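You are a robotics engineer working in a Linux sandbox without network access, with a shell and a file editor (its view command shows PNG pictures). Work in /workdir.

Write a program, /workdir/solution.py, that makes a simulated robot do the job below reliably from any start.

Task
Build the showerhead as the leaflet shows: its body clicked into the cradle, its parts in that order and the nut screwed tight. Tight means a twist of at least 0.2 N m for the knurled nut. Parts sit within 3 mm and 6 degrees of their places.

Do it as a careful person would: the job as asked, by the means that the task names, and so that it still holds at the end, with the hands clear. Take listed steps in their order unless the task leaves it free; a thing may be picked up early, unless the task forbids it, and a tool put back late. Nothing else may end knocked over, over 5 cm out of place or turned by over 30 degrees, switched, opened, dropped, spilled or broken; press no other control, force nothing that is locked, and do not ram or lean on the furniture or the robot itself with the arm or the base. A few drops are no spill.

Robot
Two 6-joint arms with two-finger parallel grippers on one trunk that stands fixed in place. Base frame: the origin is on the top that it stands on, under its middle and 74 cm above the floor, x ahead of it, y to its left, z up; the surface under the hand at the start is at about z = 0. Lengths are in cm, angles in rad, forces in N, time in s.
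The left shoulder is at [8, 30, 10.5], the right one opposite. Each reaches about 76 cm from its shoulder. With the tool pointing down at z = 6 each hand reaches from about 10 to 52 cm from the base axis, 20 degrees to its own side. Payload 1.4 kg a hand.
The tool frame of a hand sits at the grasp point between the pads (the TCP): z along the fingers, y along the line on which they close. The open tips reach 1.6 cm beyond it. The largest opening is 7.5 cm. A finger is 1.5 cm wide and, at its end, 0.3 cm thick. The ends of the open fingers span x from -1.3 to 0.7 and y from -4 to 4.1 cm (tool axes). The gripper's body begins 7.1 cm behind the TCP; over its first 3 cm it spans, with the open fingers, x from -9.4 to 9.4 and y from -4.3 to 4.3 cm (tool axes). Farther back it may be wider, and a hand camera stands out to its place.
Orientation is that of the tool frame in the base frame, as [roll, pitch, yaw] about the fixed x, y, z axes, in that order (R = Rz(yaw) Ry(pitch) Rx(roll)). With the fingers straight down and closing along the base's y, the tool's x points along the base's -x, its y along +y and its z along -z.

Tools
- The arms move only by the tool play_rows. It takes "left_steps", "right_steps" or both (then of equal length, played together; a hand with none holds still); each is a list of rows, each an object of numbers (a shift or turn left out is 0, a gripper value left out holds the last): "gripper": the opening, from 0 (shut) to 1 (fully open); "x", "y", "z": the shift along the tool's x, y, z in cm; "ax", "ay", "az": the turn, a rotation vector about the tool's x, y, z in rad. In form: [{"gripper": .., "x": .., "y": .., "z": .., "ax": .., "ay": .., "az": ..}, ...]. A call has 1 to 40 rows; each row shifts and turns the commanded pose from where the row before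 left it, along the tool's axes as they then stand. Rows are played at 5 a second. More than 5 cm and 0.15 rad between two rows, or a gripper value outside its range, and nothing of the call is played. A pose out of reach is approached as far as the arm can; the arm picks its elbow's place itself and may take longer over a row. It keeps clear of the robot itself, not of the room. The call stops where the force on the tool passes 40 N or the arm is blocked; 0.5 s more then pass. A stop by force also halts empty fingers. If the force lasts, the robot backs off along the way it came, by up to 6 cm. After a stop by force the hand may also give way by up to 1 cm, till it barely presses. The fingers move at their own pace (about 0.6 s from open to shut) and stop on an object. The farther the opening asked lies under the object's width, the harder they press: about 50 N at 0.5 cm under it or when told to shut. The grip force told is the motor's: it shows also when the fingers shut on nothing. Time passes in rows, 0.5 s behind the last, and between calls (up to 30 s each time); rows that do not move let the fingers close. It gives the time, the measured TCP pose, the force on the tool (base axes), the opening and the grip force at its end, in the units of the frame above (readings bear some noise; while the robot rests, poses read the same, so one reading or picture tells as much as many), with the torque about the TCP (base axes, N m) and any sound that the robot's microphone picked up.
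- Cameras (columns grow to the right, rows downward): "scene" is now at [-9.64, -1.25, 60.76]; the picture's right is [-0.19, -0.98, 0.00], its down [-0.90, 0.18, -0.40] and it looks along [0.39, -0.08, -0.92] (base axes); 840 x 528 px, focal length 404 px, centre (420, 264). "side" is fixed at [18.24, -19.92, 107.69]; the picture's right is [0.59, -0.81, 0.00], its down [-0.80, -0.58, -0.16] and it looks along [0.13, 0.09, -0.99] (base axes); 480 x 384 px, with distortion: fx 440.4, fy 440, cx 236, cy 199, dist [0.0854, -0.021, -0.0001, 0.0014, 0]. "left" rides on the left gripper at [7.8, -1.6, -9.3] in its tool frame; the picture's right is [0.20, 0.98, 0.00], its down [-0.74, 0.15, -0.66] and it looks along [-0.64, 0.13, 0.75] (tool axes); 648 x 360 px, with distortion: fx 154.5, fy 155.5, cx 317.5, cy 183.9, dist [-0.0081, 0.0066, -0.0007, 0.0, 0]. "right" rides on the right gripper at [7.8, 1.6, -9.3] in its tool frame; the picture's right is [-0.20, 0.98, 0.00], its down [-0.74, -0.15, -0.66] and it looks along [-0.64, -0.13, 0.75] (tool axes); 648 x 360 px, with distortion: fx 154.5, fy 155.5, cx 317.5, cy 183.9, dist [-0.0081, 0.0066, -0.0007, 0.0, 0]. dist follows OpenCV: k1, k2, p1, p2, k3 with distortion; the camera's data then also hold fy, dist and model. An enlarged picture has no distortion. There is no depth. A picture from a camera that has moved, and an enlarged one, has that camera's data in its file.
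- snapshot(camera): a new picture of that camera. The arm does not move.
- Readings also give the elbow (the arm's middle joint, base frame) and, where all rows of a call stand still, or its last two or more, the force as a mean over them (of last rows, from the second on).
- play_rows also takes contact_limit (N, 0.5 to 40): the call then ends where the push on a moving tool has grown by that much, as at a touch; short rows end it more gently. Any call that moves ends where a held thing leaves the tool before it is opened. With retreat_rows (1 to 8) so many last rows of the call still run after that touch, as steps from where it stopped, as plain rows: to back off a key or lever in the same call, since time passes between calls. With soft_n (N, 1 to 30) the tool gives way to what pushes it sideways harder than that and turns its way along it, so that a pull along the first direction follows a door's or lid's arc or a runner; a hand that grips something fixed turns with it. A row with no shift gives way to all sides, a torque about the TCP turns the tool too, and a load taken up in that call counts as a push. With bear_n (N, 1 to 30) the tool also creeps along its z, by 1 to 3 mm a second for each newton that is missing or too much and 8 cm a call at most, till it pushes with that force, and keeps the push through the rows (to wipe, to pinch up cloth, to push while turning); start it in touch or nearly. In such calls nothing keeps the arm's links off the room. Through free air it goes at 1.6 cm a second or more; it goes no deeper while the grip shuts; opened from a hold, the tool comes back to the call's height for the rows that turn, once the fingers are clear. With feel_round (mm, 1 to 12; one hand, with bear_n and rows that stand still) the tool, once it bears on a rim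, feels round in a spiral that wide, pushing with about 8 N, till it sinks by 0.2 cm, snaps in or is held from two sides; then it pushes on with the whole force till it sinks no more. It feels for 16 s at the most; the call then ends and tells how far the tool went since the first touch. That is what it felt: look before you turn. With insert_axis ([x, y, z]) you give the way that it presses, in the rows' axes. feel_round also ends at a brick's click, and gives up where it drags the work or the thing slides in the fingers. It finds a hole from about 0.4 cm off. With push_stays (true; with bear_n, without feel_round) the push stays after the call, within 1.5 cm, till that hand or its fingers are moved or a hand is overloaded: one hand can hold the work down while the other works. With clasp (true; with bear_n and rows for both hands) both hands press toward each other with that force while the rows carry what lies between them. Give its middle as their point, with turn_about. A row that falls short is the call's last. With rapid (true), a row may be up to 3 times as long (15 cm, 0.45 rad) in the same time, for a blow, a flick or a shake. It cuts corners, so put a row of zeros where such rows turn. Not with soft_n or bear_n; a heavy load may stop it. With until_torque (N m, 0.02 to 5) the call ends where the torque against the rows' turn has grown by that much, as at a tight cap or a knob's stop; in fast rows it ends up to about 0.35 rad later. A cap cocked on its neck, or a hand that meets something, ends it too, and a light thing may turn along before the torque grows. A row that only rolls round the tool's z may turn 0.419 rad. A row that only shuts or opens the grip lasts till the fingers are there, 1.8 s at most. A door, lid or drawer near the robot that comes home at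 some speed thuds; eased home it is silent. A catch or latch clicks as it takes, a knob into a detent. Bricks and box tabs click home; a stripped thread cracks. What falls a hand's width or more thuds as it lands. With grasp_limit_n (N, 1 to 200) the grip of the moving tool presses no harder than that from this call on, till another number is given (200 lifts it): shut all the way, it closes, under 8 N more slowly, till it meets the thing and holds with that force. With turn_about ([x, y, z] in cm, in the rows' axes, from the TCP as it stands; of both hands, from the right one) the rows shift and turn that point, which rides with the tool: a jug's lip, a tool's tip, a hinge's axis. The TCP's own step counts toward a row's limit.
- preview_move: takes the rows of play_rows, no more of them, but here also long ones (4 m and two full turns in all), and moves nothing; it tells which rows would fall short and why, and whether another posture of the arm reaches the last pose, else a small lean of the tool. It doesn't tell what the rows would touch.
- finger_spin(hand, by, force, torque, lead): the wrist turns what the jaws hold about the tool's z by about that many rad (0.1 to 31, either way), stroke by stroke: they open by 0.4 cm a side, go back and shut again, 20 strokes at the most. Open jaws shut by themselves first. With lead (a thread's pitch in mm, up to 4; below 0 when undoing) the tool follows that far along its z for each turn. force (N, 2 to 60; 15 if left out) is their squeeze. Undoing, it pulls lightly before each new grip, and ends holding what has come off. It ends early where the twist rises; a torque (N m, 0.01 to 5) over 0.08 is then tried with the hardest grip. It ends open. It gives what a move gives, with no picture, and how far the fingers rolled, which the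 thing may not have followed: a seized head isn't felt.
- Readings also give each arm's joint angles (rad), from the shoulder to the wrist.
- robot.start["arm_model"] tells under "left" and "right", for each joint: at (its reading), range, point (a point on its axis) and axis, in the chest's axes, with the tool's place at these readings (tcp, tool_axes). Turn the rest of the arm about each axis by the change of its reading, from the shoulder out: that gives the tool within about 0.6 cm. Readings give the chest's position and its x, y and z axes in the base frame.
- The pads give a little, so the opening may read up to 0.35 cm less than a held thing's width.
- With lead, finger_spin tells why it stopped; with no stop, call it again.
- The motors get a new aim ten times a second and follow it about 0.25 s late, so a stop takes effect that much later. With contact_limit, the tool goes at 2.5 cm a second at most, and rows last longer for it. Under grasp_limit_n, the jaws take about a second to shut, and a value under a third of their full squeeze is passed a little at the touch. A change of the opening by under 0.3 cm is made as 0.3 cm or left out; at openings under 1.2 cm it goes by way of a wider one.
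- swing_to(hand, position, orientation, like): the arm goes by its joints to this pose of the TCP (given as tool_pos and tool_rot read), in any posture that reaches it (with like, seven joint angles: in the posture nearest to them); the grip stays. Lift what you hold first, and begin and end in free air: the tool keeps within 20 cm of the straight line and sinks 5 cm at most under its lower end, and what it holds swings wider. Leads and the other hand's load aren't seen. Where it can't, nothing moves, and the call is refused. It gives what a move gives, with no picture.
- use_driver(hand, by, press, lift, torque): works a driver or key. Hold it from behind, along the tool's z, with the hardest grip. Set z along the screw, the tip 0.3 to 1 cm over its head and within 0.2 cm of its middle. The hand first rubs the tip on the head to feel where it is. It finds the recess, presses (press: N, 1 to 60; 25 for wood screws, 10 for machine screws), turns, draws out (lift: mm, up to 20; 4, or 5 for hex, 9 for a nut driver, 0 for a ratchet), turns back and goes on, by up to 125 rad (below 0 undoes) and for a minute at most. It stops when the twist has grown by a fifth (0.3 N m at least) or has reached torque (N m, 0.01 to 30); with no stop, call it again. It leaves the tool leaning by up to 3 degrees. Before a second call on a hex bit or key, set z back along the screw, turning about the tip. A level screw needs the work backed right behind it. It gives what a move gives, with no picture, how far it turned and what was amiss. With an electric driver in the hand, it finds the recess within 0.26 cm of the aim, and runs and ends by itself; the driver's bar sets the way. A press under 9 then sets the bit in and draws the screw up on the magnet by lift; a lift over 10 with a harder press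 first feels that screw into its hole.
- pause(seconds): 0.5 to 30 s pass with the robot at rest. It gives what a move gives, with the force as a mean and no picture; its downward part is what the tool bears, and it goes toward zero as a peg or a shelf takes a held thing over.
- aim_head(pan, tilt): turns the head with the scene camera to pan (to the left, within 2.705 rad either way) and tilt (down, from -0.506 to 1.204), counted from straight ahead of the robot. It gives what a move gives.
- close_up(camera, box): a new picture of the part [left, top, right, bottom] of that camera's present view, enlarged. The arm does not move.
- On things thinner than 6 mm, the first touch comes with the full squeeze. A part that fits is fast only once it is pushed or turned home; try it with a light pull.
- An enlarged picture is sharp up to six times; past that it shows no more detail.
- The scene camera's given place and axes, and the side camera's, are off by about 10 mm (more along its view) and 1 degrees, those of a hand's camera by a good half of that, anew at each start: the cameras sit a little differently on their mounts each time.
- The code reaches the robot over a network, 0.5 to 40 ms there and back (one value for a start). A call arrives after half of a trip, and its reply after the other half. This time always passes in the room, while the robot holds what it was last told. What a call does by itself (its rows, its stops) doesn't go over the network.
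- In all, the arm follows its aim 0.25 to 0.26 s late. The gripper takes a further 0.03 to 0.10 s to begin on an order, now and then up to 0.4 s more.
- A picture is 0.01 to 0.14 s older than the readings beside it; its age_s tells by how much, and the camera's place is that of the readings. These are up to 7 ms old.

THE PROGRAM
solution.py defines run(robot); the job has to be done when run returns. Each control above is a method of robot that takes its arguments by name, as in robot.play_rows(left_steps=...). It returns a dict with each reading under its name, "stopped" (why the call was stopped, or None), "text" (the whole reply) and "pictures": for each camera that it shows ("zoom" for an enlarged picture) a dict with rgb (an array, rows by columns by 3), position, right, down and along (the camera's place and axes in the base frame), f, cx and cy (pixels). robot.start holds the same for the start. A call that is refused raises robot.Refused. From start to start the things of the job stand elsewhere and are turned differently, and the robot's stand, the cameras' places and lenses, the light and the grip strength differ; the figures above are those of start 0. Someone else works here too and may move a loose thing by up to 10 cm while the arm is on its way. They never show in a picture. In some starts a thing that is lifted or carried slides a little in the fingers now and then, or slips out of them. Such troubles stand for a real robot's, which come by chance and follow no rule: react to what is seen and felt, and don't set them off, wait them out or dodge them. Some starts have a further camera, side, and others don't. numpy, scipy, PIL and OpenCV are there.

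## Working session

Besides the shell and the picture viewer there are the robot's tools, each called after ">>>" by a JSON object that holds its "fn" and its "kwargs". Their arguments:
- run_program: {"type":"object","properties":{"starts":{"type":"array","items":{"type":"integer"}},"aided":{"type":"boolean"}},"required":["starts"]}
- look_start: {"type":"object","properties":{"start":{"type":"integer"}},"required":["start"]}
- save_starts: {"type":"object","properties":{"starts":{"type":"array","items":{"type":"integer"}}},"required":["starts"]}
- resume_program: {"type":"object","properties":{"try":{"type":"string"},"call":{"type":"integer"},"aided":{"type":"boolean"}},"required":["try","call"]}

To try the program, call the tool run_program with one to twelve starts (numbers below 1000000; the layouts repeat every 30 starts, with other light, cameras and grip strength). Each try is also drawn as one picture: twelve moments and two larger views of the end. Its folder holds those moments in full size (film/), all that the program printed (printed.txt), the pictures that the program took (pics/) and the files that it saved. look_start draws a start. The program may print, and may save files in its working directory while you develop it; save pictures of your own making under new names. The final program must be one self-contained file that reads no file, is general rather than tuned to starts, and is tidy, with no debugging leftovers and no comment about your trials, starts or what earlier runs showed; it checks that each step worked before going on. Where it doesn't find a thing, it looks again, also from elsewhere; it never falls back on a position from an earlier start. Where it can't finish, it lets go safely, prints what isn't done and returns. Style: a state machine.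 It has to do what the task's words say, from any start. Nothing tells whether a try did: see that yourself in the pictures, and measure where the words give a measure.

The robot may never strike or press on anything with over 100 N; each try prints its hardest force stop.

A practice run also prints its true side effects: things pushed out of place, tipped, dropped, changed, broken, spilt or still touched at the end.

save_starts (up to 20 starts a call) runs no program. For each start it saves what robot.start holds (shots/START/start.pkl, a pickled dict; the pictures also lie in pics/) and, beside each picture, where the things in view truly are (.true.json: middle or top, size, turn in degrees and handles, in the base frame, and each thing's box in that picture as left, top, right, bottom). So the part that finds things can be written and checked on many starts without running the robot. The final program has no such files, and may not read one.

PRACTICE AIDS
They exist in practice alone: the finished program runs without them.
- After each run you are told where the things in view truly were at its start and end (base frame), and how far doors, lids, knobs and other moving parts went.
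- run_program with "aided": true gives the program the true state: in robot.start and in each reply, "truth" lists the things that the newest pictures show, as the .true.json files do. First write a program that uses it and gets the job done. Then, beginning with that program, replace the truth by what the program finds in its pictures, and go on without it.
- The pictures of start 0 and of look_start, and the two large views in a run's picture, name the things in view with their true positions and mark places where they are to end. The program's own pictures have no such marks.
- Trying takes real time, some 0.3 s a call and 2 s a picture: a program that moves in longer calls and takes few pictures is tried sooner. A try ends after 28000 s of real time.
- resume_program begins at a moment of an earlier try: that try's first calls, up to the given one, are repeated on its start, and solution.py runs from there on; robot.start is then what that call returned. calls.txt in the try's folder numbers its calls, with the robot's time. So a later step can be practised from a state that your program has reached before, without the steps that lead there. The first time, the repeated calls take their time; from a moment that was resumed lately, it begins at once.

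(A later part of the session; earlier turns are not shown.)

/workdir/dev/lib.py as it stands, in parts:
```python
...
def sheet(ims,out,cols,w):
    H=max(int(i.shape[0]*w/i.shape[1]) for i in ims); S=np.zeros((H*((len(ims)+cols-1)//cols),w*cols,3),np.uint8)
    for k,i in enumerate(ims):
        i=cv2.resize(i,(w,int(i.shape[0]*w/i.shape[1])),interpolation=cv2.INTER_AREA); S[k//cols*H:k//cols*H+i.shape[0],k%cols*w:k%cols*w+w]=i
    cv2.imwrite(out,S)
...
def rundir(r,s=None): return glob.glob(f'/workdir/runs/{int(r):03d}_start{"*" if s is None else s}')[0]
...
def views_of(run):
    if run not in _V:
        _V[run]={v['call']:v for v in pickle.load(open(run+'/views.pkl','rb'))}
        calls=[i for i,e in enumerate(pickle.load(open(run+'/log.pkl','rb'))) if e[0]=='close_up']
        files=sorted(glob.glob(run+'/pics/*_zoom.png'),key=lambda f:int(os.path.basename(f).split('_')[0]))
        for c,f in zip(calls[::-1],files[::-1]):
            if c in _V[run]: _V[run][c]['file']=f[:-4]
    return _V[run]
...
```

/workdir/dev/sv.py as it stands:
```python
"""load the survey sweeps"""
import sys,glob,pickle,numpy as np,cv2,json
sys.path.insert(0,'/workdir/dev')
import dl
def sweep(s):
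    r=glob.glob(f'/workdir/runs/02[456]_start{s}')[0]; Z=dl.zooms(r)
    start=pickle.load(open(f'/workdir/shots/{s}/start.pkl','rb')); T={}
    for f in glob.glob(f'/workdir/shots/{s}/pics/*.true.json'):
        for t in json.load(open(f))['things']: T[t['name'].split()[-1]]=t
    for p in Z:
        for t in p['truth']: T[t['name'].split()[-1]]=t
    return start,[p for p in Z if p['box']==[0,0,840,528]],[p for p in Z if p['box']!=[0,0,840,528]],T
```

```bash
cd /workdir/dev && cat > ex3.py <<'E'
from lib import *
r=rundir(31,46); V=views_of(r)
fs=sorted(glob.glob(r+'/pics/*_zoom.json'),key=lambda f:int(os.path.basename(f).split('_')[0]))
ims=[cv2.imread(r+'/pics/000_right.png')]
known={m['file']:(c,m['cam']) for c,m in V.items() if 'file' in m}
for f in fs:
    f=f[:-5]
    if f not in known: print('mount pic',f, json.load(open(f+'.json')).keys()); ims.append(cv2.imread(f+'.png'))
for c,m in V.items():
    if m['cam']=='right': print(c,cv2.imread(m['file']+'.png').mean().round(), end='; ')
print(json.load(open(V[145]['file']+'.json')))
ims.append(cv2.imread(V[145]['file']+'.png'))
sheet(ims,'/workdir/tmp/a.png',2,700)
E
rm -f ../tmp/a.png; python ex3.py
```

```text
mount pic /workdir/runs/031_start46/pics/042_zoom dict_keys(['position', 'right', 'down', 'along', 'f', 'cx', 'cy', 'age_s'])
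mount pic /workdir/runs/031_start46/pics/047_zoom dict_keys(['position', 'right', 'down', 'along', 'f', 'cx', 'cy', 'age_s'])
145 204.0; 148 212.0; 151 221.0; 154 202.0; 157 217.0; 160 202.0; 163 192.0; {'position': [40.52, 0.38, 21.72], 'right': [0.9042, 0.3652, 0.2215], 'down': [0.0728, -0.6428, 0.7626], 'along': [0.4209, -0.6734, -0.6077], 'f': 222.4, 'cx': 471.6, 'cy': 261.4, 'age_s': 0.035}
```

```bash
cd /workdir && ls -la tmp/a.png
```

```text
-rw-r--r-- 1 agent agent 1472423 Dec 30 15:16 tmp/a.png
```

View /workdir/tmp/a.png

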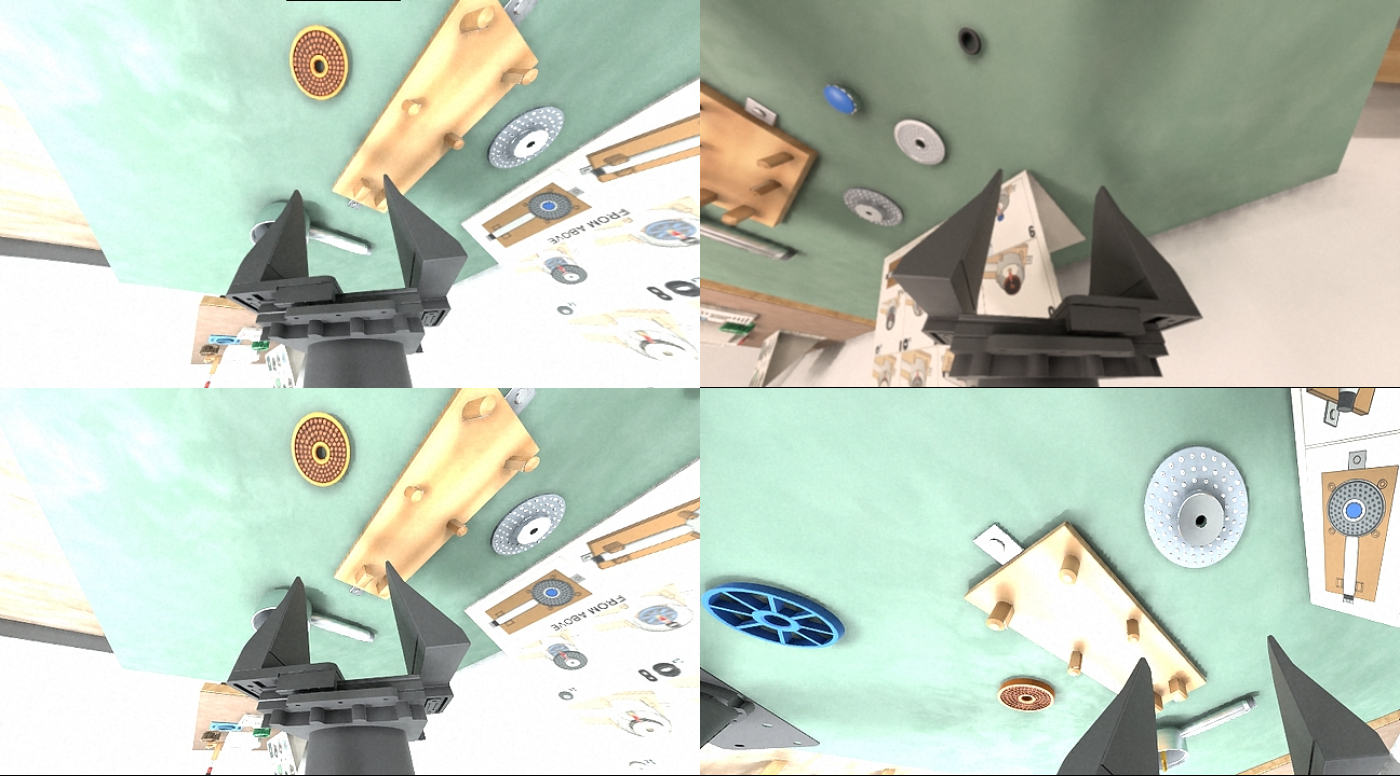

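>>> {"fn": "save_starts", "kwargs": {"starts": [100,101,102,103,104,105,106,107,108,109,110,111,112,113,114,115,116,117,118,119]}}

```text
shots/100: start.pkl, pics/000_scene.true.json, pics/000_right.true.json, pics/000_left.true.json, pics/000_side.true.json
shots/101: start.pkl, pics/000_scene.true.json, pics/000_right.true.json, pics/000_left.true.json, pics/000_side.true.json
shots/102: start.pkl, pics/000_scene.true.json, pics/000_right.true.json, pics/000_left.true.json, pics/000_side.true.json
shots/103: start.pkl, pics/000_scene.true.json, pics/000_right.true.json, pics/000_left.true.json, pics/000_side.true.json
shots/104: start.pkl, pics/000_scene.true.json, pics/000_right.true.json, pics/000_left.true.json, pics/000_side.true.json
shots/105: start.pkl, pics/000_scene.true.json, pics/000_right.true.json, pics/000_left.true.json, pics/000_side.true.json
shots/106: start.pkl, pics/000_scene.true.json, pics/000_right.true.json, pics/000_left.true.json, pics/000_side.true.json
shots/107: start.pkl, pics/000_scene.true.json, pics/000_right.true.json, pics/000_left.true.json, pics/000_side.true.json
shots/108: start.pkl, pics/000_scene.true.json, pics/000_right.true.json, pics/000_left.true.json, pics/000_side.true.json
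shots/109: start.pkl, pics/000_scene.true.json, pics/000_right.true.json, pics/000_left.true.json, pics/000_side.true.json
shots/110: start.pkl, pics/000_scene.true.json, pics/000_right.true.json, pics/000_left.true.json, pics/000_side.true.json
shots/111: start.pkl, pics/000_scene.true.json, pics/000_right.true.json, pics/000_left.true.json, pics/000_side.true.json
shots/112: start.pkl, pics/000_scene.true.json, pics/000_right.true.json, pics/000_left.true.json, pics/000_side.true.json
shots/113: start.pkl, pics/000_scene.true.json, pics/000_right.true.json, pics/000_left.true.json, pics/000_side.true.json
shots/114: start.pkl, pics/000_scene.true.json, pics/000_right.true.json, pics/000_left.true.json, pics/000_side.true.json
shots/115: start.pkl, pics/000_scene.true.json, pics/000_right.true.json, pics/000_left.true.json, pics/000_side.true.json
shots/116: start.pkl, pics/000_scene.true.json, pics/000_right.true.json, pics/000_left.true.json, pics/000_side.true.json
shots/117: start.pkl, pics/000_scene.true.json, pics/000_right.true.json, pics/000_left.true.json, pics/000_side.true.json
shots/118: start.pkl, pics/000_scene.true.json, pics/000_right.true.json, pics/000_left.true.json, pics/000_side.true.json
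shots/119: start.pkl, pics/000_scene.true.json, pics/000_right.true.json, pics/000_left.true.json, pics/000_side.true.json
```

>>> {"fn": "save_starts", "kwargs": {"starts": [120,121,122,123,124,125,126,127,128,129,136,166,196,146,176,130,131,132,133,134]}}

```text
shots/120: start.pkl, pics/000_scene.true.json, pics/000_right.true.json, pics/000_left.true.json, pics/000_side.true.json
shots/121: start.pkl, pics/000_scene.true.json, pics/000_right.true.json, pics/000_left.true.json, pics/000_side.true.json
shots/122: start.pkl, pics/000_scene.true.json, pics/000_right.true.json, pics/000_left.true.json, pics/000_side.true.json
shots/123: start.pkl, pics/000_scene.true.json, pics/000_right.true.json, pics/000_left.true.json, pics/000_side.true.json
shots/124: start.pkl, pics/000_scene.true.json, pics/000_right.true.json, pics/000_left.true.json, pics/000_side.true.json
shots/125: start.pkl, pics/000_scene.true.json, pics/000_right.true.json, pics/000_left.true.json, pics/000_side.true.json
shots/126: start.pkl, pics/000_scene.true.json, pics/000_right.true.json, pics/000_left.true.json, pics/000_side.true.json
shots/127: start.pkl, pics/000_scene.true.json, pics/000_right.true.json, pics/000_left.true.json, pics/000_side.true.json
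shots/128: start.pkl, pics/000_scene.true.json, pics/000_right.true.json, pics/000_left.true.json, pics/000_side.true.json
shots/129: start.pkl, pics/000_scene.true.json, pics/000_right.true.json, pics/000_left.true.json, pics/000_side.true.json
shots/136: start.pkl, pics/000_scene.true.json, pics/000_right.true.json, pics/000_left.true.json, pics/000_side.true.json
shots/166: start.pkl, pics/000_scene.true.json, pics/000_right.true.json, pics/000_left.true.json, pics/000_side.true.json
shots/196: start.pkl, pics/000_scene.true.json, pics/000_right.true.json, pics/000_left.true.json, pics/000_side.true.json
shots/146: start.pkl, pics/000_scene.true.json, pics/000_right.true.json, pics/000_left.true.json, pics/000_side.true.json
shots/176: start.pkl, pics/000_scene.true.json, pics/000_right.true.json, pics/000_left.true.json, pics/000_side.true.json
shots/130: start.pkl, pics/000_scene.true.json, pics/000_right.true.json, pics/000_left.true.json, pics/000_side.true.json
shots/131: start.pkl, pics/000_scene.true.json, pics/000_right.true.json, pics/000_left.true.json, pics/000_side.true.json
shots/132: start.pkl, pics/000_scene.true.json, pics/000_right.true.json, pics/000_left.true.json, pics/000_side.true.json
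shots/133: start.pkl, pics/000_scene.true.json, pics/000_right.true.json, pics/000_left.true.json, pics/000_side.true.json
shots/134: start.pkl, pics/000_scene.true.json, pics/000_right.true.json, pics/000_left.true.json, pics/000_side.true.json
```

```bash
cd /workdir/dev && cat > ex2.py <<'E'
from lib import *
for s in sorted(int(x) for x in os.listdir('/workdir/shots') if int(x)>=100):
    st=pickle.load(open(f'/workdir/shots/{s}/start.pkl','rb')); o={}
    for k,p in st['pictures'].items():
        if k=='side': continue
        raw=p['rgb'][::3,::3].reshape(-1,3).astype(float); g=raw[(raw[:,1]>raw[:,0]+8)&(raw[:,1]>raw[:,2]+3)]
        o[k[0]]=(int(np.median(g[:,1])) if len(g) else -1)
    print(s,s%30,*o.values(),end=' | ')
E
python ex2.py
```

```text
100 10 164 169 151 | 101 11 150 176 163 | 102 12 150 177 174 | 103 13 168 179 193 | 104 14 153 137 156 | 105 15 166 176 154 | 106 16 145 143 127 | 107 17 153 133 157 | 108 18 160 177 149 | 109 19 167 148 140 | 110 20 138 183 177 | 111 21 143 139 166 | 112 22 139 161 166 | 113 23 145 147 150 | 114 24 137 156 159 | 115 25 150 166 148 | 116 26 165 150 153 | 117 27 163 173 171 | 118 28 182 168 162 | 119 29 154 157 141 | 120 0 185 191 190 | 121 1 161 178 174 | 122 2 139 162 171 | 123 3 180 161 164 | 124 4 142 156 156 | 125 5 175 166 175 | 126 6 193 181 180 | 127 7 144 156 137 | 128 8 150 171 161 | 129 9 165 153 182 | 130 10 166 186 154 | 131 11 160 173 164 | 132 12 173 155 162 | 133 13 144 158 155 | 134 14 174 156 168 | 136 16 152 186 140 | 146 26 154 171 146 | 166 16 142 157 145 | 176 26 167 176 153 | 196 16 161 147 143 | 
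```

```bash
cd /workdir && grep -l "left the tool" runs/0[23]*/say.txt; for f in $(grep -l "left the tool" runs/0[23]*/say.txt); do echo $f; grep -B7 "left the tool" $f | cut -c1-150; done | head -90
```

```text
runs/029_start13/say.txt
runs/031_start36/say.txt
runs/031_start41/say.txt
runs/031_start54/say.txt
runs/031_start60/say.txt
runs/029_start13/say.txt
[155 225] == CHOOSE body
[155 225]   hold right cost 3.5 tilt 0.45 [ 0.05  0.83 -0.82 -0.38  0.23  0.46]
[155 225] == PICK body
[158 230]   examine right body 0.92 [ 57.28 -25.47  -0.  ] err [ 0.27 -0.16 -0.  ] yaw -0.2
[159 230]   handle right 0.73 [ 57.28 -25.47  -0.  ] err [ 0.27 -0.16 -0.  ] yaw -1.1
[165 237]   examine right body 0.79 [ 57.21 -25.31   0.01] err [ 0.2  -0.01  0.01] yaw -0.2
[170 242]   grip [0.98 0.98 0.47 0.98] w 0.9 in tool [2.11 0.04 5.25] lean 0.6 [ 57.23 -25.24  -0.03] err [ 0.22  0.06 -0.03] yaw -0.1
[172 246] !! SETBACK stopped in row 11 (right hand): the held thing left the tool; the commanded pose is now the measured one
runs/031_start36/say.txt
[433 527]   hold left cost 1.9 tilt 0.15 [-0.46  0.02  0.46 -0.62  0.   -0.01]
[433 527] == PICK seal
[436 529]   examine left seal 0.77 [28.27 16.47 -0.07] err [ 0.17 -0.13 -0.07]
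[439 532]   examine left seal 0.94 [28.27 16.49 -0.06] err [ 0.17 -0.11 -0.06]
[444 538]   settle left [ 0.04 -0.02  0.08] 0.002
[447 542]   probe [ 0.01 -0.1   0.  ] 0.011398011419625126
[447 542]   grip [0.93] w 1.65 in tool [ 0.32 -0.1   1.82] lean 0.0 [28.22 16.42 -0.04] err [ 0.12 -0.18 -0.04]
[449 544] !! SETBACK stopped in row 4 (left hand): the held thing left the tool; the commanded pose is now the measured one
runs/031_start41/say.txt
[139 211]   handle left 0.73 [ 15.65 -16.63   0.12] err [-0.06 -0.02  0.12] yaw 0.1
[143 216]   examine left body 0.66 [ 15.59 -16.55   0.11] err [-0.12  0.06  0.11] yaw -0.2
[148 222]   settle left [0.02 0.08 0.06] 0.007
[152 224]   grip [0.73 0.8  0.82 0.8 ] w 0.9 in tool [-1.19  0.    5.26] lean 0.0 [ 15.56 -16.45   0.25] err [-0.09 -0.06  0.35] yaw 0.9
[154 227]   grip [0.84 0.81 0.79 0.83] w 0.9 in tool [-1.19  0.01  5.22] lean 0.9 [ 15.33 -16.31   5.17] err [-0.23 -0.01  0.37] yaw 0.8 tilt 1
[154 227] == SEAT body
[154 227]   route left [(14, -17, 11), (7, -13, 14), (25, 3, 14), (26, 14, 12), (31, 18, 11)]
[160 247] !! SETBACK stopped in row 11 (left hand): the held thing left the tool; the commanded pose is now the measured one
runs/031_start54/say.txt
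[142 190] == CHOOSE body
[142 190]   hold right cost 4.5 tilt 0.60 [-0.27  0.78 -0.7  -0.64  0.35  0.58]
[142 190] == PICK body
[145 197]   examine right body 0.77 [ 60.65 -41.42   0.15] err [ 0.18 -0.6   0.15] yaw 0.7
[146 197]   handle right 0.62 [ 60.65 -41.42   0.15] err [ 0.18 -0.6   0.15] yaw 0.2
[151 202]   examine right body 0.56 [ 60.64 -41.22   0.16] err [ 0.18 -0.4   0.16] yaw 0.7
[158 208]   grip [0.77 0.78 0.41 0.22] w 0.9 in tool [2.8  0.   4.75] lean 0.3 [ 60.64 -41.17   0.22] err [ 0.17 -0.35  0.22] yaw 0.9
[160 213] !! SETBACK stopped in row 12 (right hand): the held thing left the tool; the commanded pose is now the measured one
runs/031_start60/say.txt
[580 794] == PICK seal
[581 796]   route right [(23, 3, 17), (12, 7, 6)]
[584 800]   examine right seal 0.95 [13.15  5.53 -0.28] err [-0.15  0.13 -0.28]
[587 803]   examine right seal 0.90 [13.15  5.54 -0.24] err [-0.15  0.14 -0.24]
[592 809]   settle left [0.05 0.05 0.19] 0.004
[595 812]   probe [-0.09  0.05  0.  ] -0.08642777091290829
[595 812]   grip [0.77] w 1.6 in tool [0.35 0.05 1.98] lean 0.0 [13.13  5.48 -0.31] err [-0.17  0.08 -0.31]
[597 814] !! SETBACK stopped in row 4 (right hand): the held thing left the tool; the commanded pose is now the measured one
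```

```bash
cd /workdir && for f in runs/03[01]_*/say.txt runs/029_*/say.txt; do awk -v f=$(echo $f | cut -d/ -f2) '/== PICK seal/{p=1;n=0;next} /==/{p=0} p&&/ grip |SETBACK/{ sub(/^[^]]*\] +/,""); print f, substr($0,1,120)}' $f; done | sed 's/lean 0.0//' | head -70
```

```text
031_start34 grip [0.71] w 1.54 in tool [0.45 0.09 1.99]  [ 47.86 -28.28  -0.05] err [ 0.16 -0.18 -0.05]
031_start34 grip [0.65] w 1.54 in tool [0.45 0.1  1.99] lean 0.5 [ 47.69 -28.43   3.68] err [ 0.09 -0.23  0.08] tilt 1
031_start36 grip [0.93] w 1.65 in tool [ 0.32 -0.1   1.82]  [28.22 16.42 -0.04] err [ 0.12 -0.18 -0.04]
031_start36 !! SETBACK stopped in row 4 (left hand): the held thing left the tool; the commanded pose is now the measured one
031_start36 grip [0.78] w 1.5 in tool [ 0.42 -0.06  1.81] lean 0.1 [28.24 16.52  0.02] err [ 0.04 -0.08  0.02]
031_start36 grip [0.76] w 1.5 in tool [ 0.42 -0.06  1.81] lean 0.1 [28.13 16.42  4.  ] err [ 0.03 -0.08 -0.  ]
031_start40 grip [0.62] w 1.5 in tool [0.31 0.   1.83] lean 0.1 [41.97 24.9   0.26] err [ 0.17 -0.1   0.26]
031_start40 grip [0.65] w 1.5 in tool [0.31 0.05 1.83] lean 0.4 [41.86 24.96  4.08] err [ 0.26 -0.04  0.38]
031_start43 grip [0.59] w 1.45 in tool [ 0.48 -0.02  1.84] lean 0.1 [ 25.74 -11.02  -0.03] err [ 0.34  0.08 -0.03]
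031_start43 grip [0.55] w 1.45 in tool [ 0.48 -0.04  1.84] lean 0.2 [ 25.82 -10.93   3.86] err [ 0.32  0.17 -0.04]
031_start44 grip [0.61] w 1.5 in tool [ 0.52 -0.02  1.66]  [ 50.67 -22.     0.33] err [0.07 0.1  0.33]
031_start44 grip [0.63] w 1.5 in tool [ 0.52 -0.08  1.66] lean 0.5 [ 50.53 -22.08   3.94] err [0.13 0.02 0.54]
031_start47 grip [0.93] w 1.88 in tool [0.25 0.11 2.15] lean 0.1 [12.29 48.87 -0.18] err [-0.11  0.77 -0.18]
031_start47 grip [0.62] w 1.51 in tool [0.25 0.13 2.15]  [12.36 48.9   3.89] err [-0.14  0.7  -0.11]
031_start49 grip [0.74] w 1.48 in tool [ 0.29 -0.03  1.88] lean 0.1 [21.52  1.25 -0.12] err [ 0.12  0.15 -0.12]
031_start49 grip [0.71] w 1.48 in tool [ 0.29 -0.05  1.88] lean 0.2 [21.4   1.09  3.76] err [ 0.1   0.29 -0.04]
031_start54 grip [0.68] w 1.44 in tool [0.33 0.01 1.88] lean 0.1 [ 23.21 -17.04  -0.16] err [ 0.01 -0.14 -0.16]
031_start54 grip [0.7] w 1.44 in tool [0.33 0.01 1.88] lean 0.1 [ 23.05 -17.13   3.84] err [ 0.05 -0.13 -0.06]
031_start56 grip [0.53] w 1.43 in tool [0.46 0.03 1.82] lean 0.1 [40.6  11.79  0.16] err [0.2  0.19 0.16]
031_start56 grip [0.61] w 1.43 in tool [0.46 0.12 1.82] lean 0.2 [40.38 11.77  3.97] err [0.08 0.27 0.07]
031_start60 grip [0.77] w 1.6 in tool [0.35 0.05 1.98]  [13.13  5.48 -0.31] err [-0.17  0.08 -0.31]
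031_start60 !! SETBACK stopped in row 4 (right hand): the held thing left the tool; the commanded pose is now the measured one
031_start60 !! SETBACK the hand camera does not find it
031_start60 !! SETBACK the fingers do not hold it
031_start60 grip [0.85] w 1.55 in tool [ 0.09 -0.09  1.93] lean 0.1 [11.32  4.32 -0.17] err [ 0.02 -0.18 -0.17]
031_start60 grip [0.68] w 1.55 in tool [ 0.09 -0.11  1.93] lean 0.3 [11.28  4.61  3.67] err [ 0.08 -0.19 -0.13]
029_start13 grip [0.73 0.82 0.84 0.84] w 1.57 in tool [0.22 0.02 2.07]  [ 25.92 -11.    -0.21] err [ 0.42  0.2  -0.21]
029_start13 grip [0.72 0.81 0.83 0.83] w 1.57 in tool [0.21 0.02 2.07] lean 0.6 [ 25.75 -11.11   3.52] err [ 0.35  0.19 -0.18] tilt 
029_start14 grip [0.7  0.77 0.77 0.83] w 1.55 in tool [ 0.36 -0.05  2.15] lean 3.9 [ 51.95 -14.64  -0.21] err [ 0.85 -0.24 -0.21]
029_start14 grip [0.71 0.85 0.81 1.  ] w 1.51 in tool [-0.07 -0.18  2.74] lean 5.7 [ 52.04 -14.76   3.65] err [ 1.34 -0.36 -0.55] ti
029_start2 grip [0.54 0.69 0.57 0.72] w 1.46 in tool [0.42 0.07 2.1 ] lean 2.8 [19.37 16.66 -0.15] err [ 0.07  0.46 -0.15]
029_start2 grip [0.59 0.67 0.71 0.67] w 1.46 in tool [0.42 0.08 2.1 ] lean 0.7 [19.4  16.46  4.01] err [-0.    0.36 -0.19] tilt 2
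029_start21 grip [0.67 0.69 0.76 0.57] w 1.46 in tool [0.22 0.01 1.97] lean 0.2 [47.18 39.27 -0.13] err [ 0.48  0.37 -0.13]
029_start21 grip [0.65 0.72 0.74 0.6 ] w 1.47 in tool [0.22 0.01 1.97] lean 0.7 [47.01 39.15  3.25] err [ 0.41  0.35 -0.05] tilt 1
029_start3 grip [0.65 0.73 0.76 0.63] w 1.45 in tool [0.15 0.01 1.92] lean 0.3 [30.83  6.49 -0.04] err [ 0.23  0.19 -0.04]
029_start3 grip [0.65 0.73 0.76 0.54] w 1.45 in tool [0.15 0.02 1.92] lean 0.4 [30.7   6.31  3.21] err [0.2  0.11 0.01] tilt 1
029_start5 grip [0.57 0.64 0.66 0.64] w 1.49 in tool [ 0.56 -0.03  1.87] lean 0.5 [34.16  6.4   0.12] err [0.06 0.2  0.12]
029_start5 grip [0.57 0.64 0.66 0.66] w 1.49 in tool [ 0.56 -0.03  1.88] lean 0.8 [34.04  6.28  3.55] err [-0.06  0.18  0.15] tilt 
029_start7 grip [0.57 0.72 0.7  0.68] w 1.43 in tool [ 0.25 -0.01  1.84] lean 0.6 [28.99 34.5  -0.24] err [ 0.29 -0.1  -0.24]
029_start7 grip [0.64 0.77 0.74 0.72] w 1.43 in tool [ 0.17 -0.04  1.94] lean 0.9 [28.76 34.49  3.5 ] err [ 0.46 -0.01 -0.3 ]
029_start8 grip [0.78 0.8  0.82 0.8 ] w 1.48 in tool [0.26 0.05 1.88] lean 0.5 [34.7  -1.72 -0.07] err [ 0.2  -0.02 -0.07]
029_start8 grip [0.66 0.73 0.8  0.59] w 1.52 in tool [0.37 0.05 1.76] lean 6.7 [34.37 -1.98  3.48] err [ 0.07 -0.08  0.18] tilt 2
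```

```bash
cd /workdir && sed -n '/^\[449 /,/^\[47[0-9] /p' runs/031_start36/say.txt | cut -c1-150 | head -14; echo; sed -n '/^\[597 /,/^\[66[0-9] /p' runs/031_start60/say.txt | cut -c1-150 | head -40; sed -n '153,162p' runs/031_start41/calls.txt | cut -c1-200
```

```text
[449 544] !! SETBACK stopped in row 4 (left hand): the held thing left the tool; the commanded pose is now the measured one
[449 544] == RECOVER seal
[451 547] == SET_DOWN seal
[456 558] == CHOOSE seal
[457 562]   aside left [ 1.21  0.31 -0.16 -0.44  0.    0.  ]
[457 562]   hold right cost 2.2 tilt 0.30 [ 1.16  0.86 -0.76 -0.4  -0.01  0.  ]
[457 562] == PICK seal
[458 564]   route right [(40, 5, 10), (26, 16, 6)]
[461 570]   examine right seal 0.67 [28.64 16.48 -0.02] err [ 0.34 -0.02 -0.02]
[465 574]   examine right seal 0.90 [28.35 16.52 -0.02] err [ 0.05  0.02 -0.02]
[473 583]   probe [-0.04 -0.06  0.  ] -0.04014001293110681

[597 814] !! SETBACK stopped in row 4 (right hand): the held thing left the tool; the commanded pose is now the measured one
[597 814] == RECOVER seal
[599 817] == SET_DOWN seal
[604 829] == CHOOSE seal
[604 829]   route right [(13, 10, 13), (32, -57, 14)]
[606 836]   aside right [-0.81  0.3  -0.15 -0.46 -0.    0.02]
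[606 836]   hold left cost 1.9 tilt 0.15 [-1.37  0.01  0.45 -0.6  -0.   -0.22]
[606 836] == PICK seal
[607 838]   route left [(32, 28, 20), (12, 5, 6)]
[610 843]   examine left seal 0.43 [11.44  4.49 -0.05] err [ 0.14 -0.11 -0.05]
[612 843]   examine left seal 0.54 [11.43  4.5  -0.11] err [ 0.13 -0.1  -0.11]
[612 843] !! SETBACK the hand camera does not find it
[612 843] == RECOVER seal
[614 846]   route left [(32, 33, 23), (30, 47, 22)]
[616 852]   aside left [ 0.6  -0.01 -0.15 -0.2   0.01 -0.  ]
[616 852] == LOCATE seal
[620 853]   examine scene seal 0.88 [11.41  4.55 -0.11] err [ 0.11 -0.05 -0.11]
[620 853] == CHOOSE seal
[621 854]   aside left [ 0.6  -0.   -0.15 -0.2   0.01 -0.  ]
[621 854]   hold right cost 2.6 tilt 0.15 [ 1.47  0.34  0.06 -0.63  0.02  0.08]
[621 854] == PICK seal
[622 855]   route right [(16, 13, 12), (10, 7, 6)]
[625 863]   examine right seal 0.93 [11.31  4.74 -0.18] err [ 0.01  0.14 -0.18]
[632 870]   examine right seal 0.85 [11.31  4.81 -0.19] err [ 0.01  0.21 -0.19]
[637 876]   settle left [-0.01  0.07  0.15] 0.004
[641 884] !! SETBACK the fingers do not hold it
[641 884] == RECOVER seal
[644 889]   route right [(13, 10, 12), (32, -57, 14)]
[646 897]   aside right [-0.81  0.3  -0.15 -0.45 -0.    0.02]
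[646 897] == LOCATE seal
[650 898]   examine scene seal 0.85 [11.51  4.55 -0.11] err [ 0.11 -0.05 -0.11]
[650 898] == CHOOSE seal
[651 899]   aside right [-0.8   0.3  -0.15 -0.45  0.    0.  ]
[651 899]   hold left cost 2.9 tilt 0.15 [-1.32  0.02  0.45 -0.6   0.08  0.31]
[651 899] == PICK seal
[652 900]   route left [(32, 28, 20), (12, 5, 6)]
[655 906]   examine left seal 0.88 [11.51  4.46 -0.19] err [ 0.11 -0.14 -0.19]
[658 909]   examine left seal 0.93 [11.52  4.45 -0.17] err [ 0.12 -0.15 -0.17]
[663 915]   settle left [-0.1   0.26  0.12] 0.035
153 227.3 s play_rows
154 227.3 s close_up
155 231.4 s play_rows
156 233.6 s play_rows
157 236.1 s play_rows
158 242.8 s play_rows
159 246.0 s play_rows
160 246.7 s swing_to
161 247.9 s play_rows
162 249.0 s play_rows
```

```bash
cd /workdir/dev && cat > ex4.py <<'E'
import pickle,sys,glob
def show(s,a,b,hand):
    L=pickle.load(open(f'/workdir/runs/031_start{s}/log.pkl','rb'))
    for i in range(a,b+1):
        n,k,e=L[i]; t=[x for x in e.get('truth') or [] if 'seal' in x['name']]
        st=k.get(hand+'_steps')
        print(i,n,(len(st),st[0]) if st and 'gripper' in st[0] else len(st) if st else '',k.get('grasp_limit_n',''),e.get('clock'),e.get(hand+'_gripper_width'),e.get(hand+'_grip_force'),e.get(hand+'_tool_pos'),(t[0]['centre'],t[0].get('size')) if t else '', [l for l in e['text'].split('\n') if l.startswith('heard')])
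    print()
show(36,445,455,'left'); show(60,593,603,'right'); show(60,638,642,'right')
for s,h in ((54,'right'),(47,'left'),(34,'right')):
    L=pickle.load(open(f'/workdir/runs/031_start{s}/log.pkl','rb'))
    i=[i for i,(n,k,e) in enumerate(L) if k.get('grasp_limit_n')==4][0]; h=[x for x in L[i][1] if 'steps' in x][0][:-6]
    show(s,i,i+5,h)
E
python ex4.py
```

```text
445 close_up   None None None None ([28.1, 16.6, 0.4], [1.8, 1.8, 0.8]) []
446 play_rows (2, {'gripper': 0.20666666666666667}) 4 541.9 1.65 2.6 [28.3, 16.43, 1.66] ([28.1, 16.6, 0.4], [1.8, 1.8, 0.8]) []
447 close_up   None None None None ([28.1, 16.6, 0.4], [1.8, 1.8, 0.8]) []
448 play_rows 9  543.6 1.59 0.0 [28.35, 16.57, 3.51] ([28.3, 16.5, 0.4], [1.8, 1.8, 0.8]) []
449 swing_to   544.3 1.59 0.0 [28.35, 16.57, 3.5] ([28.3, 16.5, 0.4], [1.8, 1.8, 0.8]) []
450 play_rows 3  545.5 1.59 0.0 [28.35, 16.57, 3.51] ([28.3, 16.5, 0.4], [1.8, 1.8, 0.8]) []
451 play_rows 5  547.0 1.59 0.1 [28.26, 16.64, 4.74] ([28.3, 16.5, 0.4], [1.8, 1.8, 0.8]) []
452 play_rows 8  550.7 1.59 0.1 [26.33, 15.56, 5.82] ([28.3, 16.5, 0.4], [1.8, 1.8, 0.8]) []
453 play_rows 11  553.4 1.59 0.1 [26.24, 15.52, 1.72] ([28.3, 16.5, 0.4], [1.8, 1.8, 0.8]) []
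454 play_rows 3  554.5 1.59 0.1 [26.26, 15.54, 1.74] ([28.3, 16.5, 0.4], [1.8, 1.8, 0.8]) []
455 play_rows (2, {'gripper': 0.4266666666666667}) 200 555.7 3.18 0.0 [26.26, 15.52, 1.75] ([28.3, 16.5, 0.4], [1.8, 1.8, 0.8]) []

593 close_up   None None None None ([13.3, 5.4, 0.4], [1.8, 1.8, 0.8]) []
594 play_rows (2, {'gripper': 0.20666666666666667}) 4 812.0 1.6 2.9 [11.37, 7.7, 2.14] ([13.3, 5.4, 0.4], [1.8, 1.8, 0.8]) []
595 close_up   None None None None ([13.3, 5.4, 0.4], [1.8, 1.8, 0.8]) []
596 play_rows 9  813.7 1.56 2.4 [11.58, 7.65, 3.83] ([13.3, 5.4, 2.0], [1.8, 1.8, 0.8]) []
597 swing_to   814.4 1.56 1.8 [11.58, 7.64, 3.83] ([13.3, 5.4, 2.0], [1.8, 1.8, 0.8]) []
598 play_rows 3  815.6 1.56 2.6 [11.63, 7.66, 3.84] ([13.3, 5.4, 2.0], [1.8, 1.8, 0.8]) []
599 play_rows 5  817.1 1.56 2.3 [11.6, 7.6, 5.34] ([13.3, 5.3, 3.5], [1.8, 1.8, 0.8]) []
600 play_rows 9  821.6 1.56 1.7 [9.65, 7.17, 6.72] ([11.4, 4.8, 4.8], [1.8, 1.8, 0.8]) []
601 play_rows 11  824.4 1.56 2.4 [9.48, 6.94, 2.37] ([11.4, 4.6, 0.6], [1.8, 1.8, 0.8]) []
602 play_rows 3  825.5 1.56 2.2 [9.55, 6.94, 2.43] ([11.3, 4.6, 0.6], [1.8, 1.8, 0.8]) []
603 play_rows (2, {'gripper': 0.4266666666666667}) 200 826.6 3.16 0.1 [9.57, 6.93, 2.43] ([11.3, 4.6, 0.4], [1.8, 1.8, 0.8]) []

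638 close_up   None None None None ([11.3, 4.6, 0.4], [1.8, 1.8, 0.8]) []
639 play_rows (2, {'gripper': 0.20666666666666667}) 4 882.2 3.06 2.2 [9.5, 7.05, 2.16] ([11.3, 4.6, 0.4], [1.8, 1.8, 0.8]) []
640 pause   883.3 2.72 2.8 [9.49, 7.05, 2.16] ([11.3, 4.6, 0.4], [1.8, 1.8, 0.8]) []
641 pause   884.3 2.7 2.3 [9.49, 7.05, 2.16] ([11.3, 4.6, 0.4], [1.8, 1.8, 0.8]) []
642 play_rows 3  886.0 1.46 3.9 [9.55, 7.09, 2.22] ([11.4, 4.6, 0.4], [1.8, 1.8, 0.8]) []

534 play_rows (2, {'gripper': 0.20666666666666667}) 4 642.8 1.44 3.1 [22.92, -15.33, 2.07] ([23.2, -16.9, 0.4], [1.8, 1.8, 0.8]) []
535 pause   643.8 1.44 2.4 [22.92, -15.33, 2.07] ([23.2, -16.9, 0.4], [1.8, 1.8, 0.8]) []
536 close_up   None None None None ([23.2, -16.9, 0.4], [1.8, 1.8, 0.8]) []
537 play_rows 9  646.2 1.44 3.1 [22.69, -15.34, 6.05] ([23.0, -17.0, 4.3], [1.8, 1.8, 0.8]) []
538 close_up   None None None None ([23.0, -17.0, 4.3], [1.8, 1.8, 0.8]) []
539 play_rows 9  648.8 1.44 3.0 [35.08, -14.65, 12.89] ([34.9, -15.6, 11.3], [1.8, 1.8, 0.8]) []

562 play_rows (2, {'gripper': 0.20666666666666667}) 4 634.2 2.24 2.5 [11.95, 48.93, 1.95] ([12.4, 48.1, 0.4], [1.8, 1.8, 0.8]) []
563 pause   635.2 1.88 3.0 [11.94, 48.94, 1.95] ([12.4, 48.1, 0.4], [1.8, 1.8, 0.8]) []
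564 pause   636.2 1.88 2.3 [11.94, 48.93, 1.95] ([12.4, 48.1, 0.4], [1.8, 1.8, 0.8]) []
565 close_up   None None None None ([12.4, 48.1, 0.4], [1.8, 1.8, 0.8]) []
566 play_rows 9  638.5 1.51 2.0 [12.1, 48.95, 6.01] ([12.5, 48.2, 4.4], [1.8, 1.8, 0.8]) []
567 close_up   None None None None ([12.5, 48.2, 4.4], [1.8, 1.8, 0.8]) []

495 play_rows (2, {'gripper': 0.20666666666666667}) 4 594.7 1.54 2.5 [47.99, -28.17, 1.54] ([47.7, -28.1, 0.4], [1.8, 1.8, 0.8]) []
496 close_up   None None None None ([47.7, -28.1, 0.4], [1.8, 1.8, 0.8]) []
497 play_rows 9  597.0 1.54 2.1 [47.89, -28.5, 5.3] ([47.6, -28.2, 4.0], [1.8, 1.8, 0.8]) []
498 close_up   None None None None ([47.6, -28.2, 4.0], [1.8, 1.8, 0.8]) []
499 play_rows 10  599.8 1.54 2.2 [33.29, -14.59, 12.12] ([33.2, -14.8, 10.8], [1.8, 1.8, 0.8]) []
500 play_rows 3  600.9 1.54 1.7 [31.23, -11.95, 11.6] ([31.1, -12.1, 10.3], [1.8, 1.8, 0.8]) []
```

```bash
cd /workdir/dev && cat > ex5.py <<'E'
import pickle,sys,glob
for f in sorted(glob.glob('/workdir/runs/*/log.pkl')):
    try: L=pickle.load(open(f,'rb'))
    except Exception: continue
    for i,e in enumerate(L):
        if len(e)==3 and isinstance(e[1],dict) and e[1].get('grasp_limit_n',99)<=12 and '/031' not in f:
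            k=e[1]; h=[x for x in k if 'steps' in x][0][:-6]
            g=[r['gripper'] for r in k[h+'_steps'] if 'gripper' in r]
            print(f.split('/')[3],i,k['grasp_limit_n'],[round(x*7.5,2) for x in g][:2],[(x[2].get(h+'_gripper_width'),x[2].get(h+'_grip_force')) for x in L[i:i+6] if x[2].get(h+'_gripper_width')])
E
python ex5.py | head -50
```

```text
016_start1 152 12 [0.0] [(1.22, 9.0), (1.22, 8.7), (1.22, 9.0), (1.22, 8.4)]
017_start1 147 8 [0.0] [(1.25, 7.3), (1.25, 7.5), (1.25, 7.5), (1.25, 7.1)]
028_start1 510 4 [0.0] [(1.29, 6.6), (1.29, 6.6), (1.29, 6.5), (1.29, 6.1)]
029_start13 527 4 [1.55] [(1.57, 1.7), (1.57, 1.4), (1.57, 1.6), (1.57, 2.0)]
029_start14 516 4 [1.55] [(1.55, 2.7), (1.51, 2.0), (1.51, 2.4), (1.51, 2.9)]
029_start2 468 4 [1.55] [(1.46, 2.6), (1.46, 2.3), (1.46, 2.6)]
029_start21 505 4 [1.55] [(1.46, 1.9), (1.47, 2.6), (1.47, 2.8), (1.47, 1.7)]
029_start3 470 4 [1.55] [(1.45, 1.8), (1.45, 1.9), (1.45, 2.6), (1.45, 2.7)]
029_start5 491 4 [1.55] [(1.49, 3.1), (1.49, 2.3), (1.49, 2.6), (1.49, 2.5)]
029_start7 452 4 [1.55] [(1.43, 3.6), (1.43, 3.7), (1.43, 3.4), (1.43, 2.9)]
029_start8 545 4 [1.55] [(1.48, 2.0), (1.52, 3.0), (1.52, 2.8), (1.52, 2.7)]
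```

```bash
cd /workdir/dev && cat > ex4.py <<'E'
import pickle,sys,glob
def show(r,s,a,b,hand,name):
    L=pickle.load(open(f'/workdir/runs/{r:03d}_start{s}/log.pkl','rb'))
    for i in range(a,b+1):
        n,k,e=L[i]; t=[x for x in e.get('truth') or [] if name in x['name']]
        st=k.get(hand+'_steps')
        print(i,n,(len(st),round(st[0]['gripper']*7.5,2)) if st and 'gripper' in st[0] else len(st) if st else '',k.get('grasp_limit_n',''),e.get('clock'),e.get(hand+'_gripper_width'),e.get(hand+'_grip_force'),e.get(hand+'_tool_pos'),(t[0]['centre'],t[0].get('foot_top_z'),t[0].get('yaw'),t[0].get('tilt')) if t else '', [l for l in e['text'].split('\n') if l.startswith('heard')])
    print()
if __name__=='__main__':
    show(29,13,169,174,'right','body'); show(31,54,157,162,'right','body'); show(31,41,151,162,'left','body')
E
python ex4.py; grep -h -i "slid" ../runs/03*/say.txt ../runs/029*/say.txt | head
```

```text
169 pause   242.2 0.9 58.7 [56.91, -25.44, 5.25] ([64.6, -25.7, 3.5], [0.0, 7.0], -3.0, 0) []
170 close_up   None None None None ([64.6, -25.7, 3.5], [0.0, 7.0], -3.0, 0) []
171 play_rows 12  245.5 0.0 45.3 [56.76, -25.68, 10.9] ([63.7, -27.4, 3.5], [0.0, 7.0], 4.0, 0) []
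172 swing_to   246.2 0.0 45.2 [56.75, -25.69, 10.91] ([63.7, -27.4, 3.5], [0.0, 7.0], 4.0, 0) []
173 play_rows 3  247.4 0.0 45.1 [56.75, -25.69, 10.91] ([63.7, -27.4, 3.5], [0.0, 7.0], 4.0, 0) []
174 play_rows (2, 0.6) 200 249.1 0.6 0.1 [56.75, -25.7, 10.91] ([63.7, -27.4, 3.5], [0.0, 7.0], 4.0, 0) []

157 pause   208.4 0.9 52.4 [60.33, -41.16, 6.54] ([67.9, -42.4, 3.5], [0.0, 7.0], -12.0, 0) []
158 close_up   None None None None ([67.9, -42.4, 3.5], [0.0, 7.0], -12.0, 0) []
159 play_rows 12  211.8 0.0 40.9 [60.32, -41.43, 12.28] ([66.6, -44.7, 3.5], [0.0, 7.0], -12.0, 0) []
160 swing_to   212.6 0.0 40.1 [60.3, -41.42, 12.27] ([66.6, -44.7, 3.5], [0.0, 7.0], -12.0, 0) []
161 play_rows 3  213.7 0.0 41.3 [60.32, -41.42, 12.31] ([66.6, -44.7, 3.5], [0.0, 7.0], -12.0, 0) []
162 play_rows (2, 0.6) 200 214.8 0.6 0.0 [60.3, -41.4, 12.26] ([66.6, -44.7, 3.5], [0.0, 7.0], -12.0, 0) []

151 pause   224.2 0.9 57.6 [14.7, -17.32, 6.25] ([22.6, -13.3, 3.5], [-0.1, 7.1], 24.0, 0) []
152 close_up   None None None None ([22.6, -13.3, 3.5], [-0.1, 7.1], 24.0, 0) []
153 play_rows 12  227.3 0.9 57.2 [14.78, -17.15, 11.11] ([22.5, -13.2, 8.4], [4.8, 12.1], 24.0, 1) []
154 close_up   None None None None ([22.5, -13.2, 8.4], [4.8, 12.1], 24.0, 1) []
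155 play_rows 2  231.4 0.9 57.1 [13.91, -17.27, 10.29] ([21.7, -13.1, 7.5], [3.7, 11.3], 25.0, 2) []
156 play_rows 8  233.6 0.9 57.1 [6.39, -12.84, 13.08] ([11.7, -6.3, 9.1], [3.3, 14.9], 52.0, 10) []
157 play_rows 10  236.1 0.9 56.9 [24.81, 2.98, 13.53] ([23.2, 10.8, 9.7], [3.1, 16.3], 101.0, 14) []
158 play_rows 31  242.8 0.9 56.9 [26.11, 14.07, 11.3] ([20.4, 8.8, 9.0], [4.3, 13.7], -137.0, 8) []
159 play_rows 11  246.0 0.0 40.0 [31.32, 18.24, 10.55] ([28.7, 10.7, 4.8], [1.3, 8.3], -107.0, 0) []
160 swing_to   246.7 0.0 39.7 [31.31, 18.22, 10.56] ([28.7, 10.7, 4.8], [1.3, 8.3], -107.0, 0) []
161 play_rows 3  247.9 0.0 39.8 [31.3, 18.19, 10.56] ([28.7, 10.7, 4.8], [1.3, 8.3], -107.0, 0) []
162 play_rows (2, 0.6) 200 249.0 0.6 0.1 [31.32, 18.22, 10.56] ([28.7, 10.7, 4.8], [1.3, 8.3], -107.0, 0) []
```

```bash
cd /workdir && sed -n '/== FETCH body/,/DONE body/p' runs/031_start56/say.txt | grep -v "trueup\|aside" | cut -c1-175 | sed -n '8,80p'
```

```text
[123 209]   examine scene body 0.93 [ 65.68 -27.4    0.02] err [0.25 0.1  0.02] yaw -88.0
[124 209]   handle scene 1.00 [ 65.68 -27.4    0.02] err [0.25 0.1  0.02] yaw 0.7
[124 209] == CHOOSE body
[124 209]   hold right cost 9.8 tilt 0.75 [ 0.05  0.79 -0.62 -0.92 -0.05 -0.08]
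[124 209] == PICK body
[127 216]   examine right body 0.88 [ 65.68 -27.79  -0.04] err [ 0.24 -0.3  -0.04] yaw 0.7
[128 216]   handle right 0.84 [ 65.68 -27.79  -0.04] err [ 0.24 -0.3  -0.04] yaw 0.4
[132 220]   examine right body 0.47 [ 65.69 -27.58   0.02] err [ 0.25 -0.08  0.02] yaw 0.4
[137 226]   settle left [-0.29  0.   -0.46] 0.017
[141 229]   grip [0.61 0.64 0.54 0.23] w 0.9 in tool [2.71 0.02 4.34] lean 0.3 [ 65.7  -27.79  -0.01] err [ 0.27 -0.09 -0.01] yaw 0.4
[143 232]   grip [0.56 0.57 0.51 0.23] w 0.9 in tool [2.71 0.05 4.34] lean 2.3 [ 64.89 -27.77   4.38] err [ 0.15 -0.07  0.28] yaw 0.6 tilt 3
[143 232] == SET_DOWN body
[143 232]   route right [(63, -27, 12), (38, 2, 11), (34, 5, 11)]
[150 246] == CHOOSE body
[150 246]   hold right cost 3.7 tilt 0.30 [ 0.87  0.63 -0.53 -0.34  0.21  0.65]
[150 246] == PICK body
[151 248]   route right [(34, 5, 12), (34, 5, 11)]
[154 251]   examine right body 0.63 [34.23  5.25 -0.02] err [ 0.06  0.03 -0.02] yaw -0.0
[155 251]   handle right 0.93 [34.23  5.25 -0.02] err [ 0.06  0.03 -0.02] yaw -0.0
[158 254]   examine right body 0.55 [34.4   5.26 -0.01] err [ 0.23  0.03 -0.01] yaw -0.0
[163 261]   settle left [ 0.   -0.08 -0.25] 0.012
[167 263]   grip [0.89 0.9  0.46 0.38] w 0.9 in tool [1.17 0.   5.12] lean 0.6 [34.41  5.35  0.12] err [0.24 0.22 0.12] yaw 0.1
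[169 266]   grip [0.85 0.85 0.41 0.3 ] w 0.88 in tool [1.18 0.01 5.12] lean 0.7 [34.36  4.98  5.21] err [0.19 0.16 0.41] yaw -0.0 tilt 1
[169 266] == SEAT body
[169 266]   route right [(31, -5, 16), (42, -9, 11)]
[172 273]   grip [0.91 0.91 0.55 0.93] w 0.88 in tool [1.17 0.02 5.13] lean 1.5 [41.6  -8.7   4.93] err [0.2  0.13 0.63] yaw -0.1 tilt 2
[181 281]   grip [0.94 0.94 0.54 0.93] w 0.88 in tool [1.19 0.03 5.13] lean 0.5 [42.39 -8.88  4.69] err [0.29 0.22 0.19] yaw -0.1 tilt 1
[191 291]   settle left [-0.05  0.07 -0.04] 0.008
[192 291]   grip [0.93 0.93 0.55 0.93] w 0.88 in tool [1.19 0.03 5.13] lean 0.4 [42.18 -8.83  4.58] err [0.28 0.17 0.28] yaw 0.2 tilt 1
[197 298]   bear 4 h 2.97 xy [-0.51 -0.16] F [-4.4, -4.0, 4.5] 
[198 300]   bear 8 h 2.90 xy [-0.54 -0.18] F [-3.2, -2.3, 8.3] 
[199 302]   bear 12 h 2.83 xy [-0.55 -0.17] F [-1.8, -1.1, 14.0] 
[200 304]   bear 16 h 2.73 xy [-0.55 -0.14] F [3.5, 1.5, 20.6] 
[201 306]   bear 20 h 2.45 xy [-0.49 -0.17] F [1.5, 0.3, 23.5] 
[202 308]   bear 20 h 2.40 xy [-0.55 -0.22] F [0.9, 0.1, 22.4] 
[203 310]   bear 24 h 2.30 xy [-0.54 -0.21] F [4.1, 3.0, 28.4] 
[204 312]   bear 28 h 1.84 xy [-0.6  -0.23] F [4.7, 1.7, 31.4] 
[205 313]   bear 28 h 1.81 xy [-0.58 -0.22] F [4.8, 2.2, 33.4] 
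[206 315]   bear 32 h 1.74 xy [-0.59 -0.18] F [5.3, 2.7, 38.6] 
[206 315] !! SETBACK it did not click into the cradle
[206 315] == RECOVER body
[208 319] == SEAT body
[210 320]   grip [0.88 0.9  0.91 0.56] w 0.9 in tool [1.29 0.   5.05] lean 3.3 [41.55 -8.92  5.2 ] err [0.15 0.08 1.4 ] yaw 0.2 tilt 4
[219 328]   grip [0.9  0.91 0.56 0.92] w 0.9 in tool [1.33 0.02 5.02] lean 0.4 [42.3  -8.85  4.69] err [0.3  0.05 0.29] yaw -0.1 tilt 1
[226 334]   grip [0.9  0.92 0.52 0.9 ] w 0.9 in tool [1.33 0.02 5.01] lean 0.3 [42.32 -8.88  4.67] err [0.32 0.12 0.37] yaw -0.2 tilt 1
[229 339]   bear 4 h 2.94 xy [-0.48 -0.2 ] F [-4.5, -3.6, 4.5] 
[230 341]   bear 8 h 2.87 xy [-0.53 -0.2 ] F [-4.1, -3.6, 8.7] 
[231 343]   bear 12 h 2.81 xy [-0.53 -0.21] F [1.6, 1.0, 16.6] 
[232 345]   bear 16 h 2.66 xy [-0.51 -0.19] F [0.1, 0.3, 18.9] 
[233 347]   bear 20 h 2.45 xy [-0.62 -0.25] F [1.6, 1.1, 22.7] 
[234 349]   bear 20 h 2.41 xy [-0.6  -0.24] F [1.8, -0.4, 23.2] 
[235 351]   bear 24 h 2.20 xy [-0.52 -0.24] F [4.3, 2.1, 27.4] 
[236 352]   bear 24 h 2.16 xy [-0.53 -0.23] F [4.0, 2.5, 29.2] 
[237 354]   bear 28 h 1.79 xy [-0.59 -0.26] F [2.6, 2.0, 29.9] 
[238 356]   bear 28 h 1.76 xy [-0.57 -0.29] F [2.4, 2.0, 32.3] 
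[239 358]   bear 32 h 1.73 xy [-0.62 -0.23] F [6.0, 4.0, 37.7] 
[239 358] !! SETBACK it did not click into the cradle
[239 358] == RECOVER body
[241 361] == SET_DOWN body
[241 361]   route right [(26, -6, 13), (28, 2, 11), (29, 5, 11)]
[248 376] == CHOOSE body
[248 376]   hold right cost 5.0 tilt 0.30 [ 0.96  0.48 -0.28 -0.48  0.14  0.37]
[248 376] == PICK body
[251 379]   examine right body 0.74 [29.78  5.45 -0.02] err [ 0.18  0.15 -0.02] yaw -0.0
[252 379]   handle right 0.50 [29.78  5.45 -0.02] err [ 0.18  0.15 -0.02] yaw 0.3
[258 386]   examine right body 0.61 [29.8   5.43  0.08] err [0.2  0.13 0.08] yaw -0.0
[266 393]   grip [0.96 0.96 0.6  0.97] w 0.9 in tool [1.52 0.03 5.48] lean 0.5 [29.8   5.5   0.04] err [0.2  0.2  0.04] yaw 0.1
[268 396]   grip [0.88 0.88 0.62 0.31] w 0.9 in tool [1.53 0.04 5.49] lean 1.4 [29.46  4.98  4.9 ] err [0.06 0.18 0.7 ] yaw 0.2 tilt 2
[268 396] == SEAT body
[268 396]   route right [(23, 1, 13), (26, -2, 14), (42, -9, 11)]
[272 404]   grip [0.96 0.95 0.57 0.95] w 0.9 in tool [1.5  0.03 5.5 ] lean 1.6 [41.56 -8.96  4.93] err [0.26 0.17 0.63] yaw -0.5 tilt 2
[281 412]   grip [0.94 0.94 0.66 0.94] w 0.9 in tool [1.5  0.03 5.5 ] lean 0.3 [42.26 -8.92  4.59] err [0.26 0.08 0.39] yaw 0.1 tilt 1
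[289 418]   grip [0.94 0.94 0.64 0.94] w 0.9 in tool [1.5  0.02 5.5 ] lean 0.4 [42.18 -8.9   4.63] err [0.28 0.1  0.43] yaw 0.1 tilt 1
```

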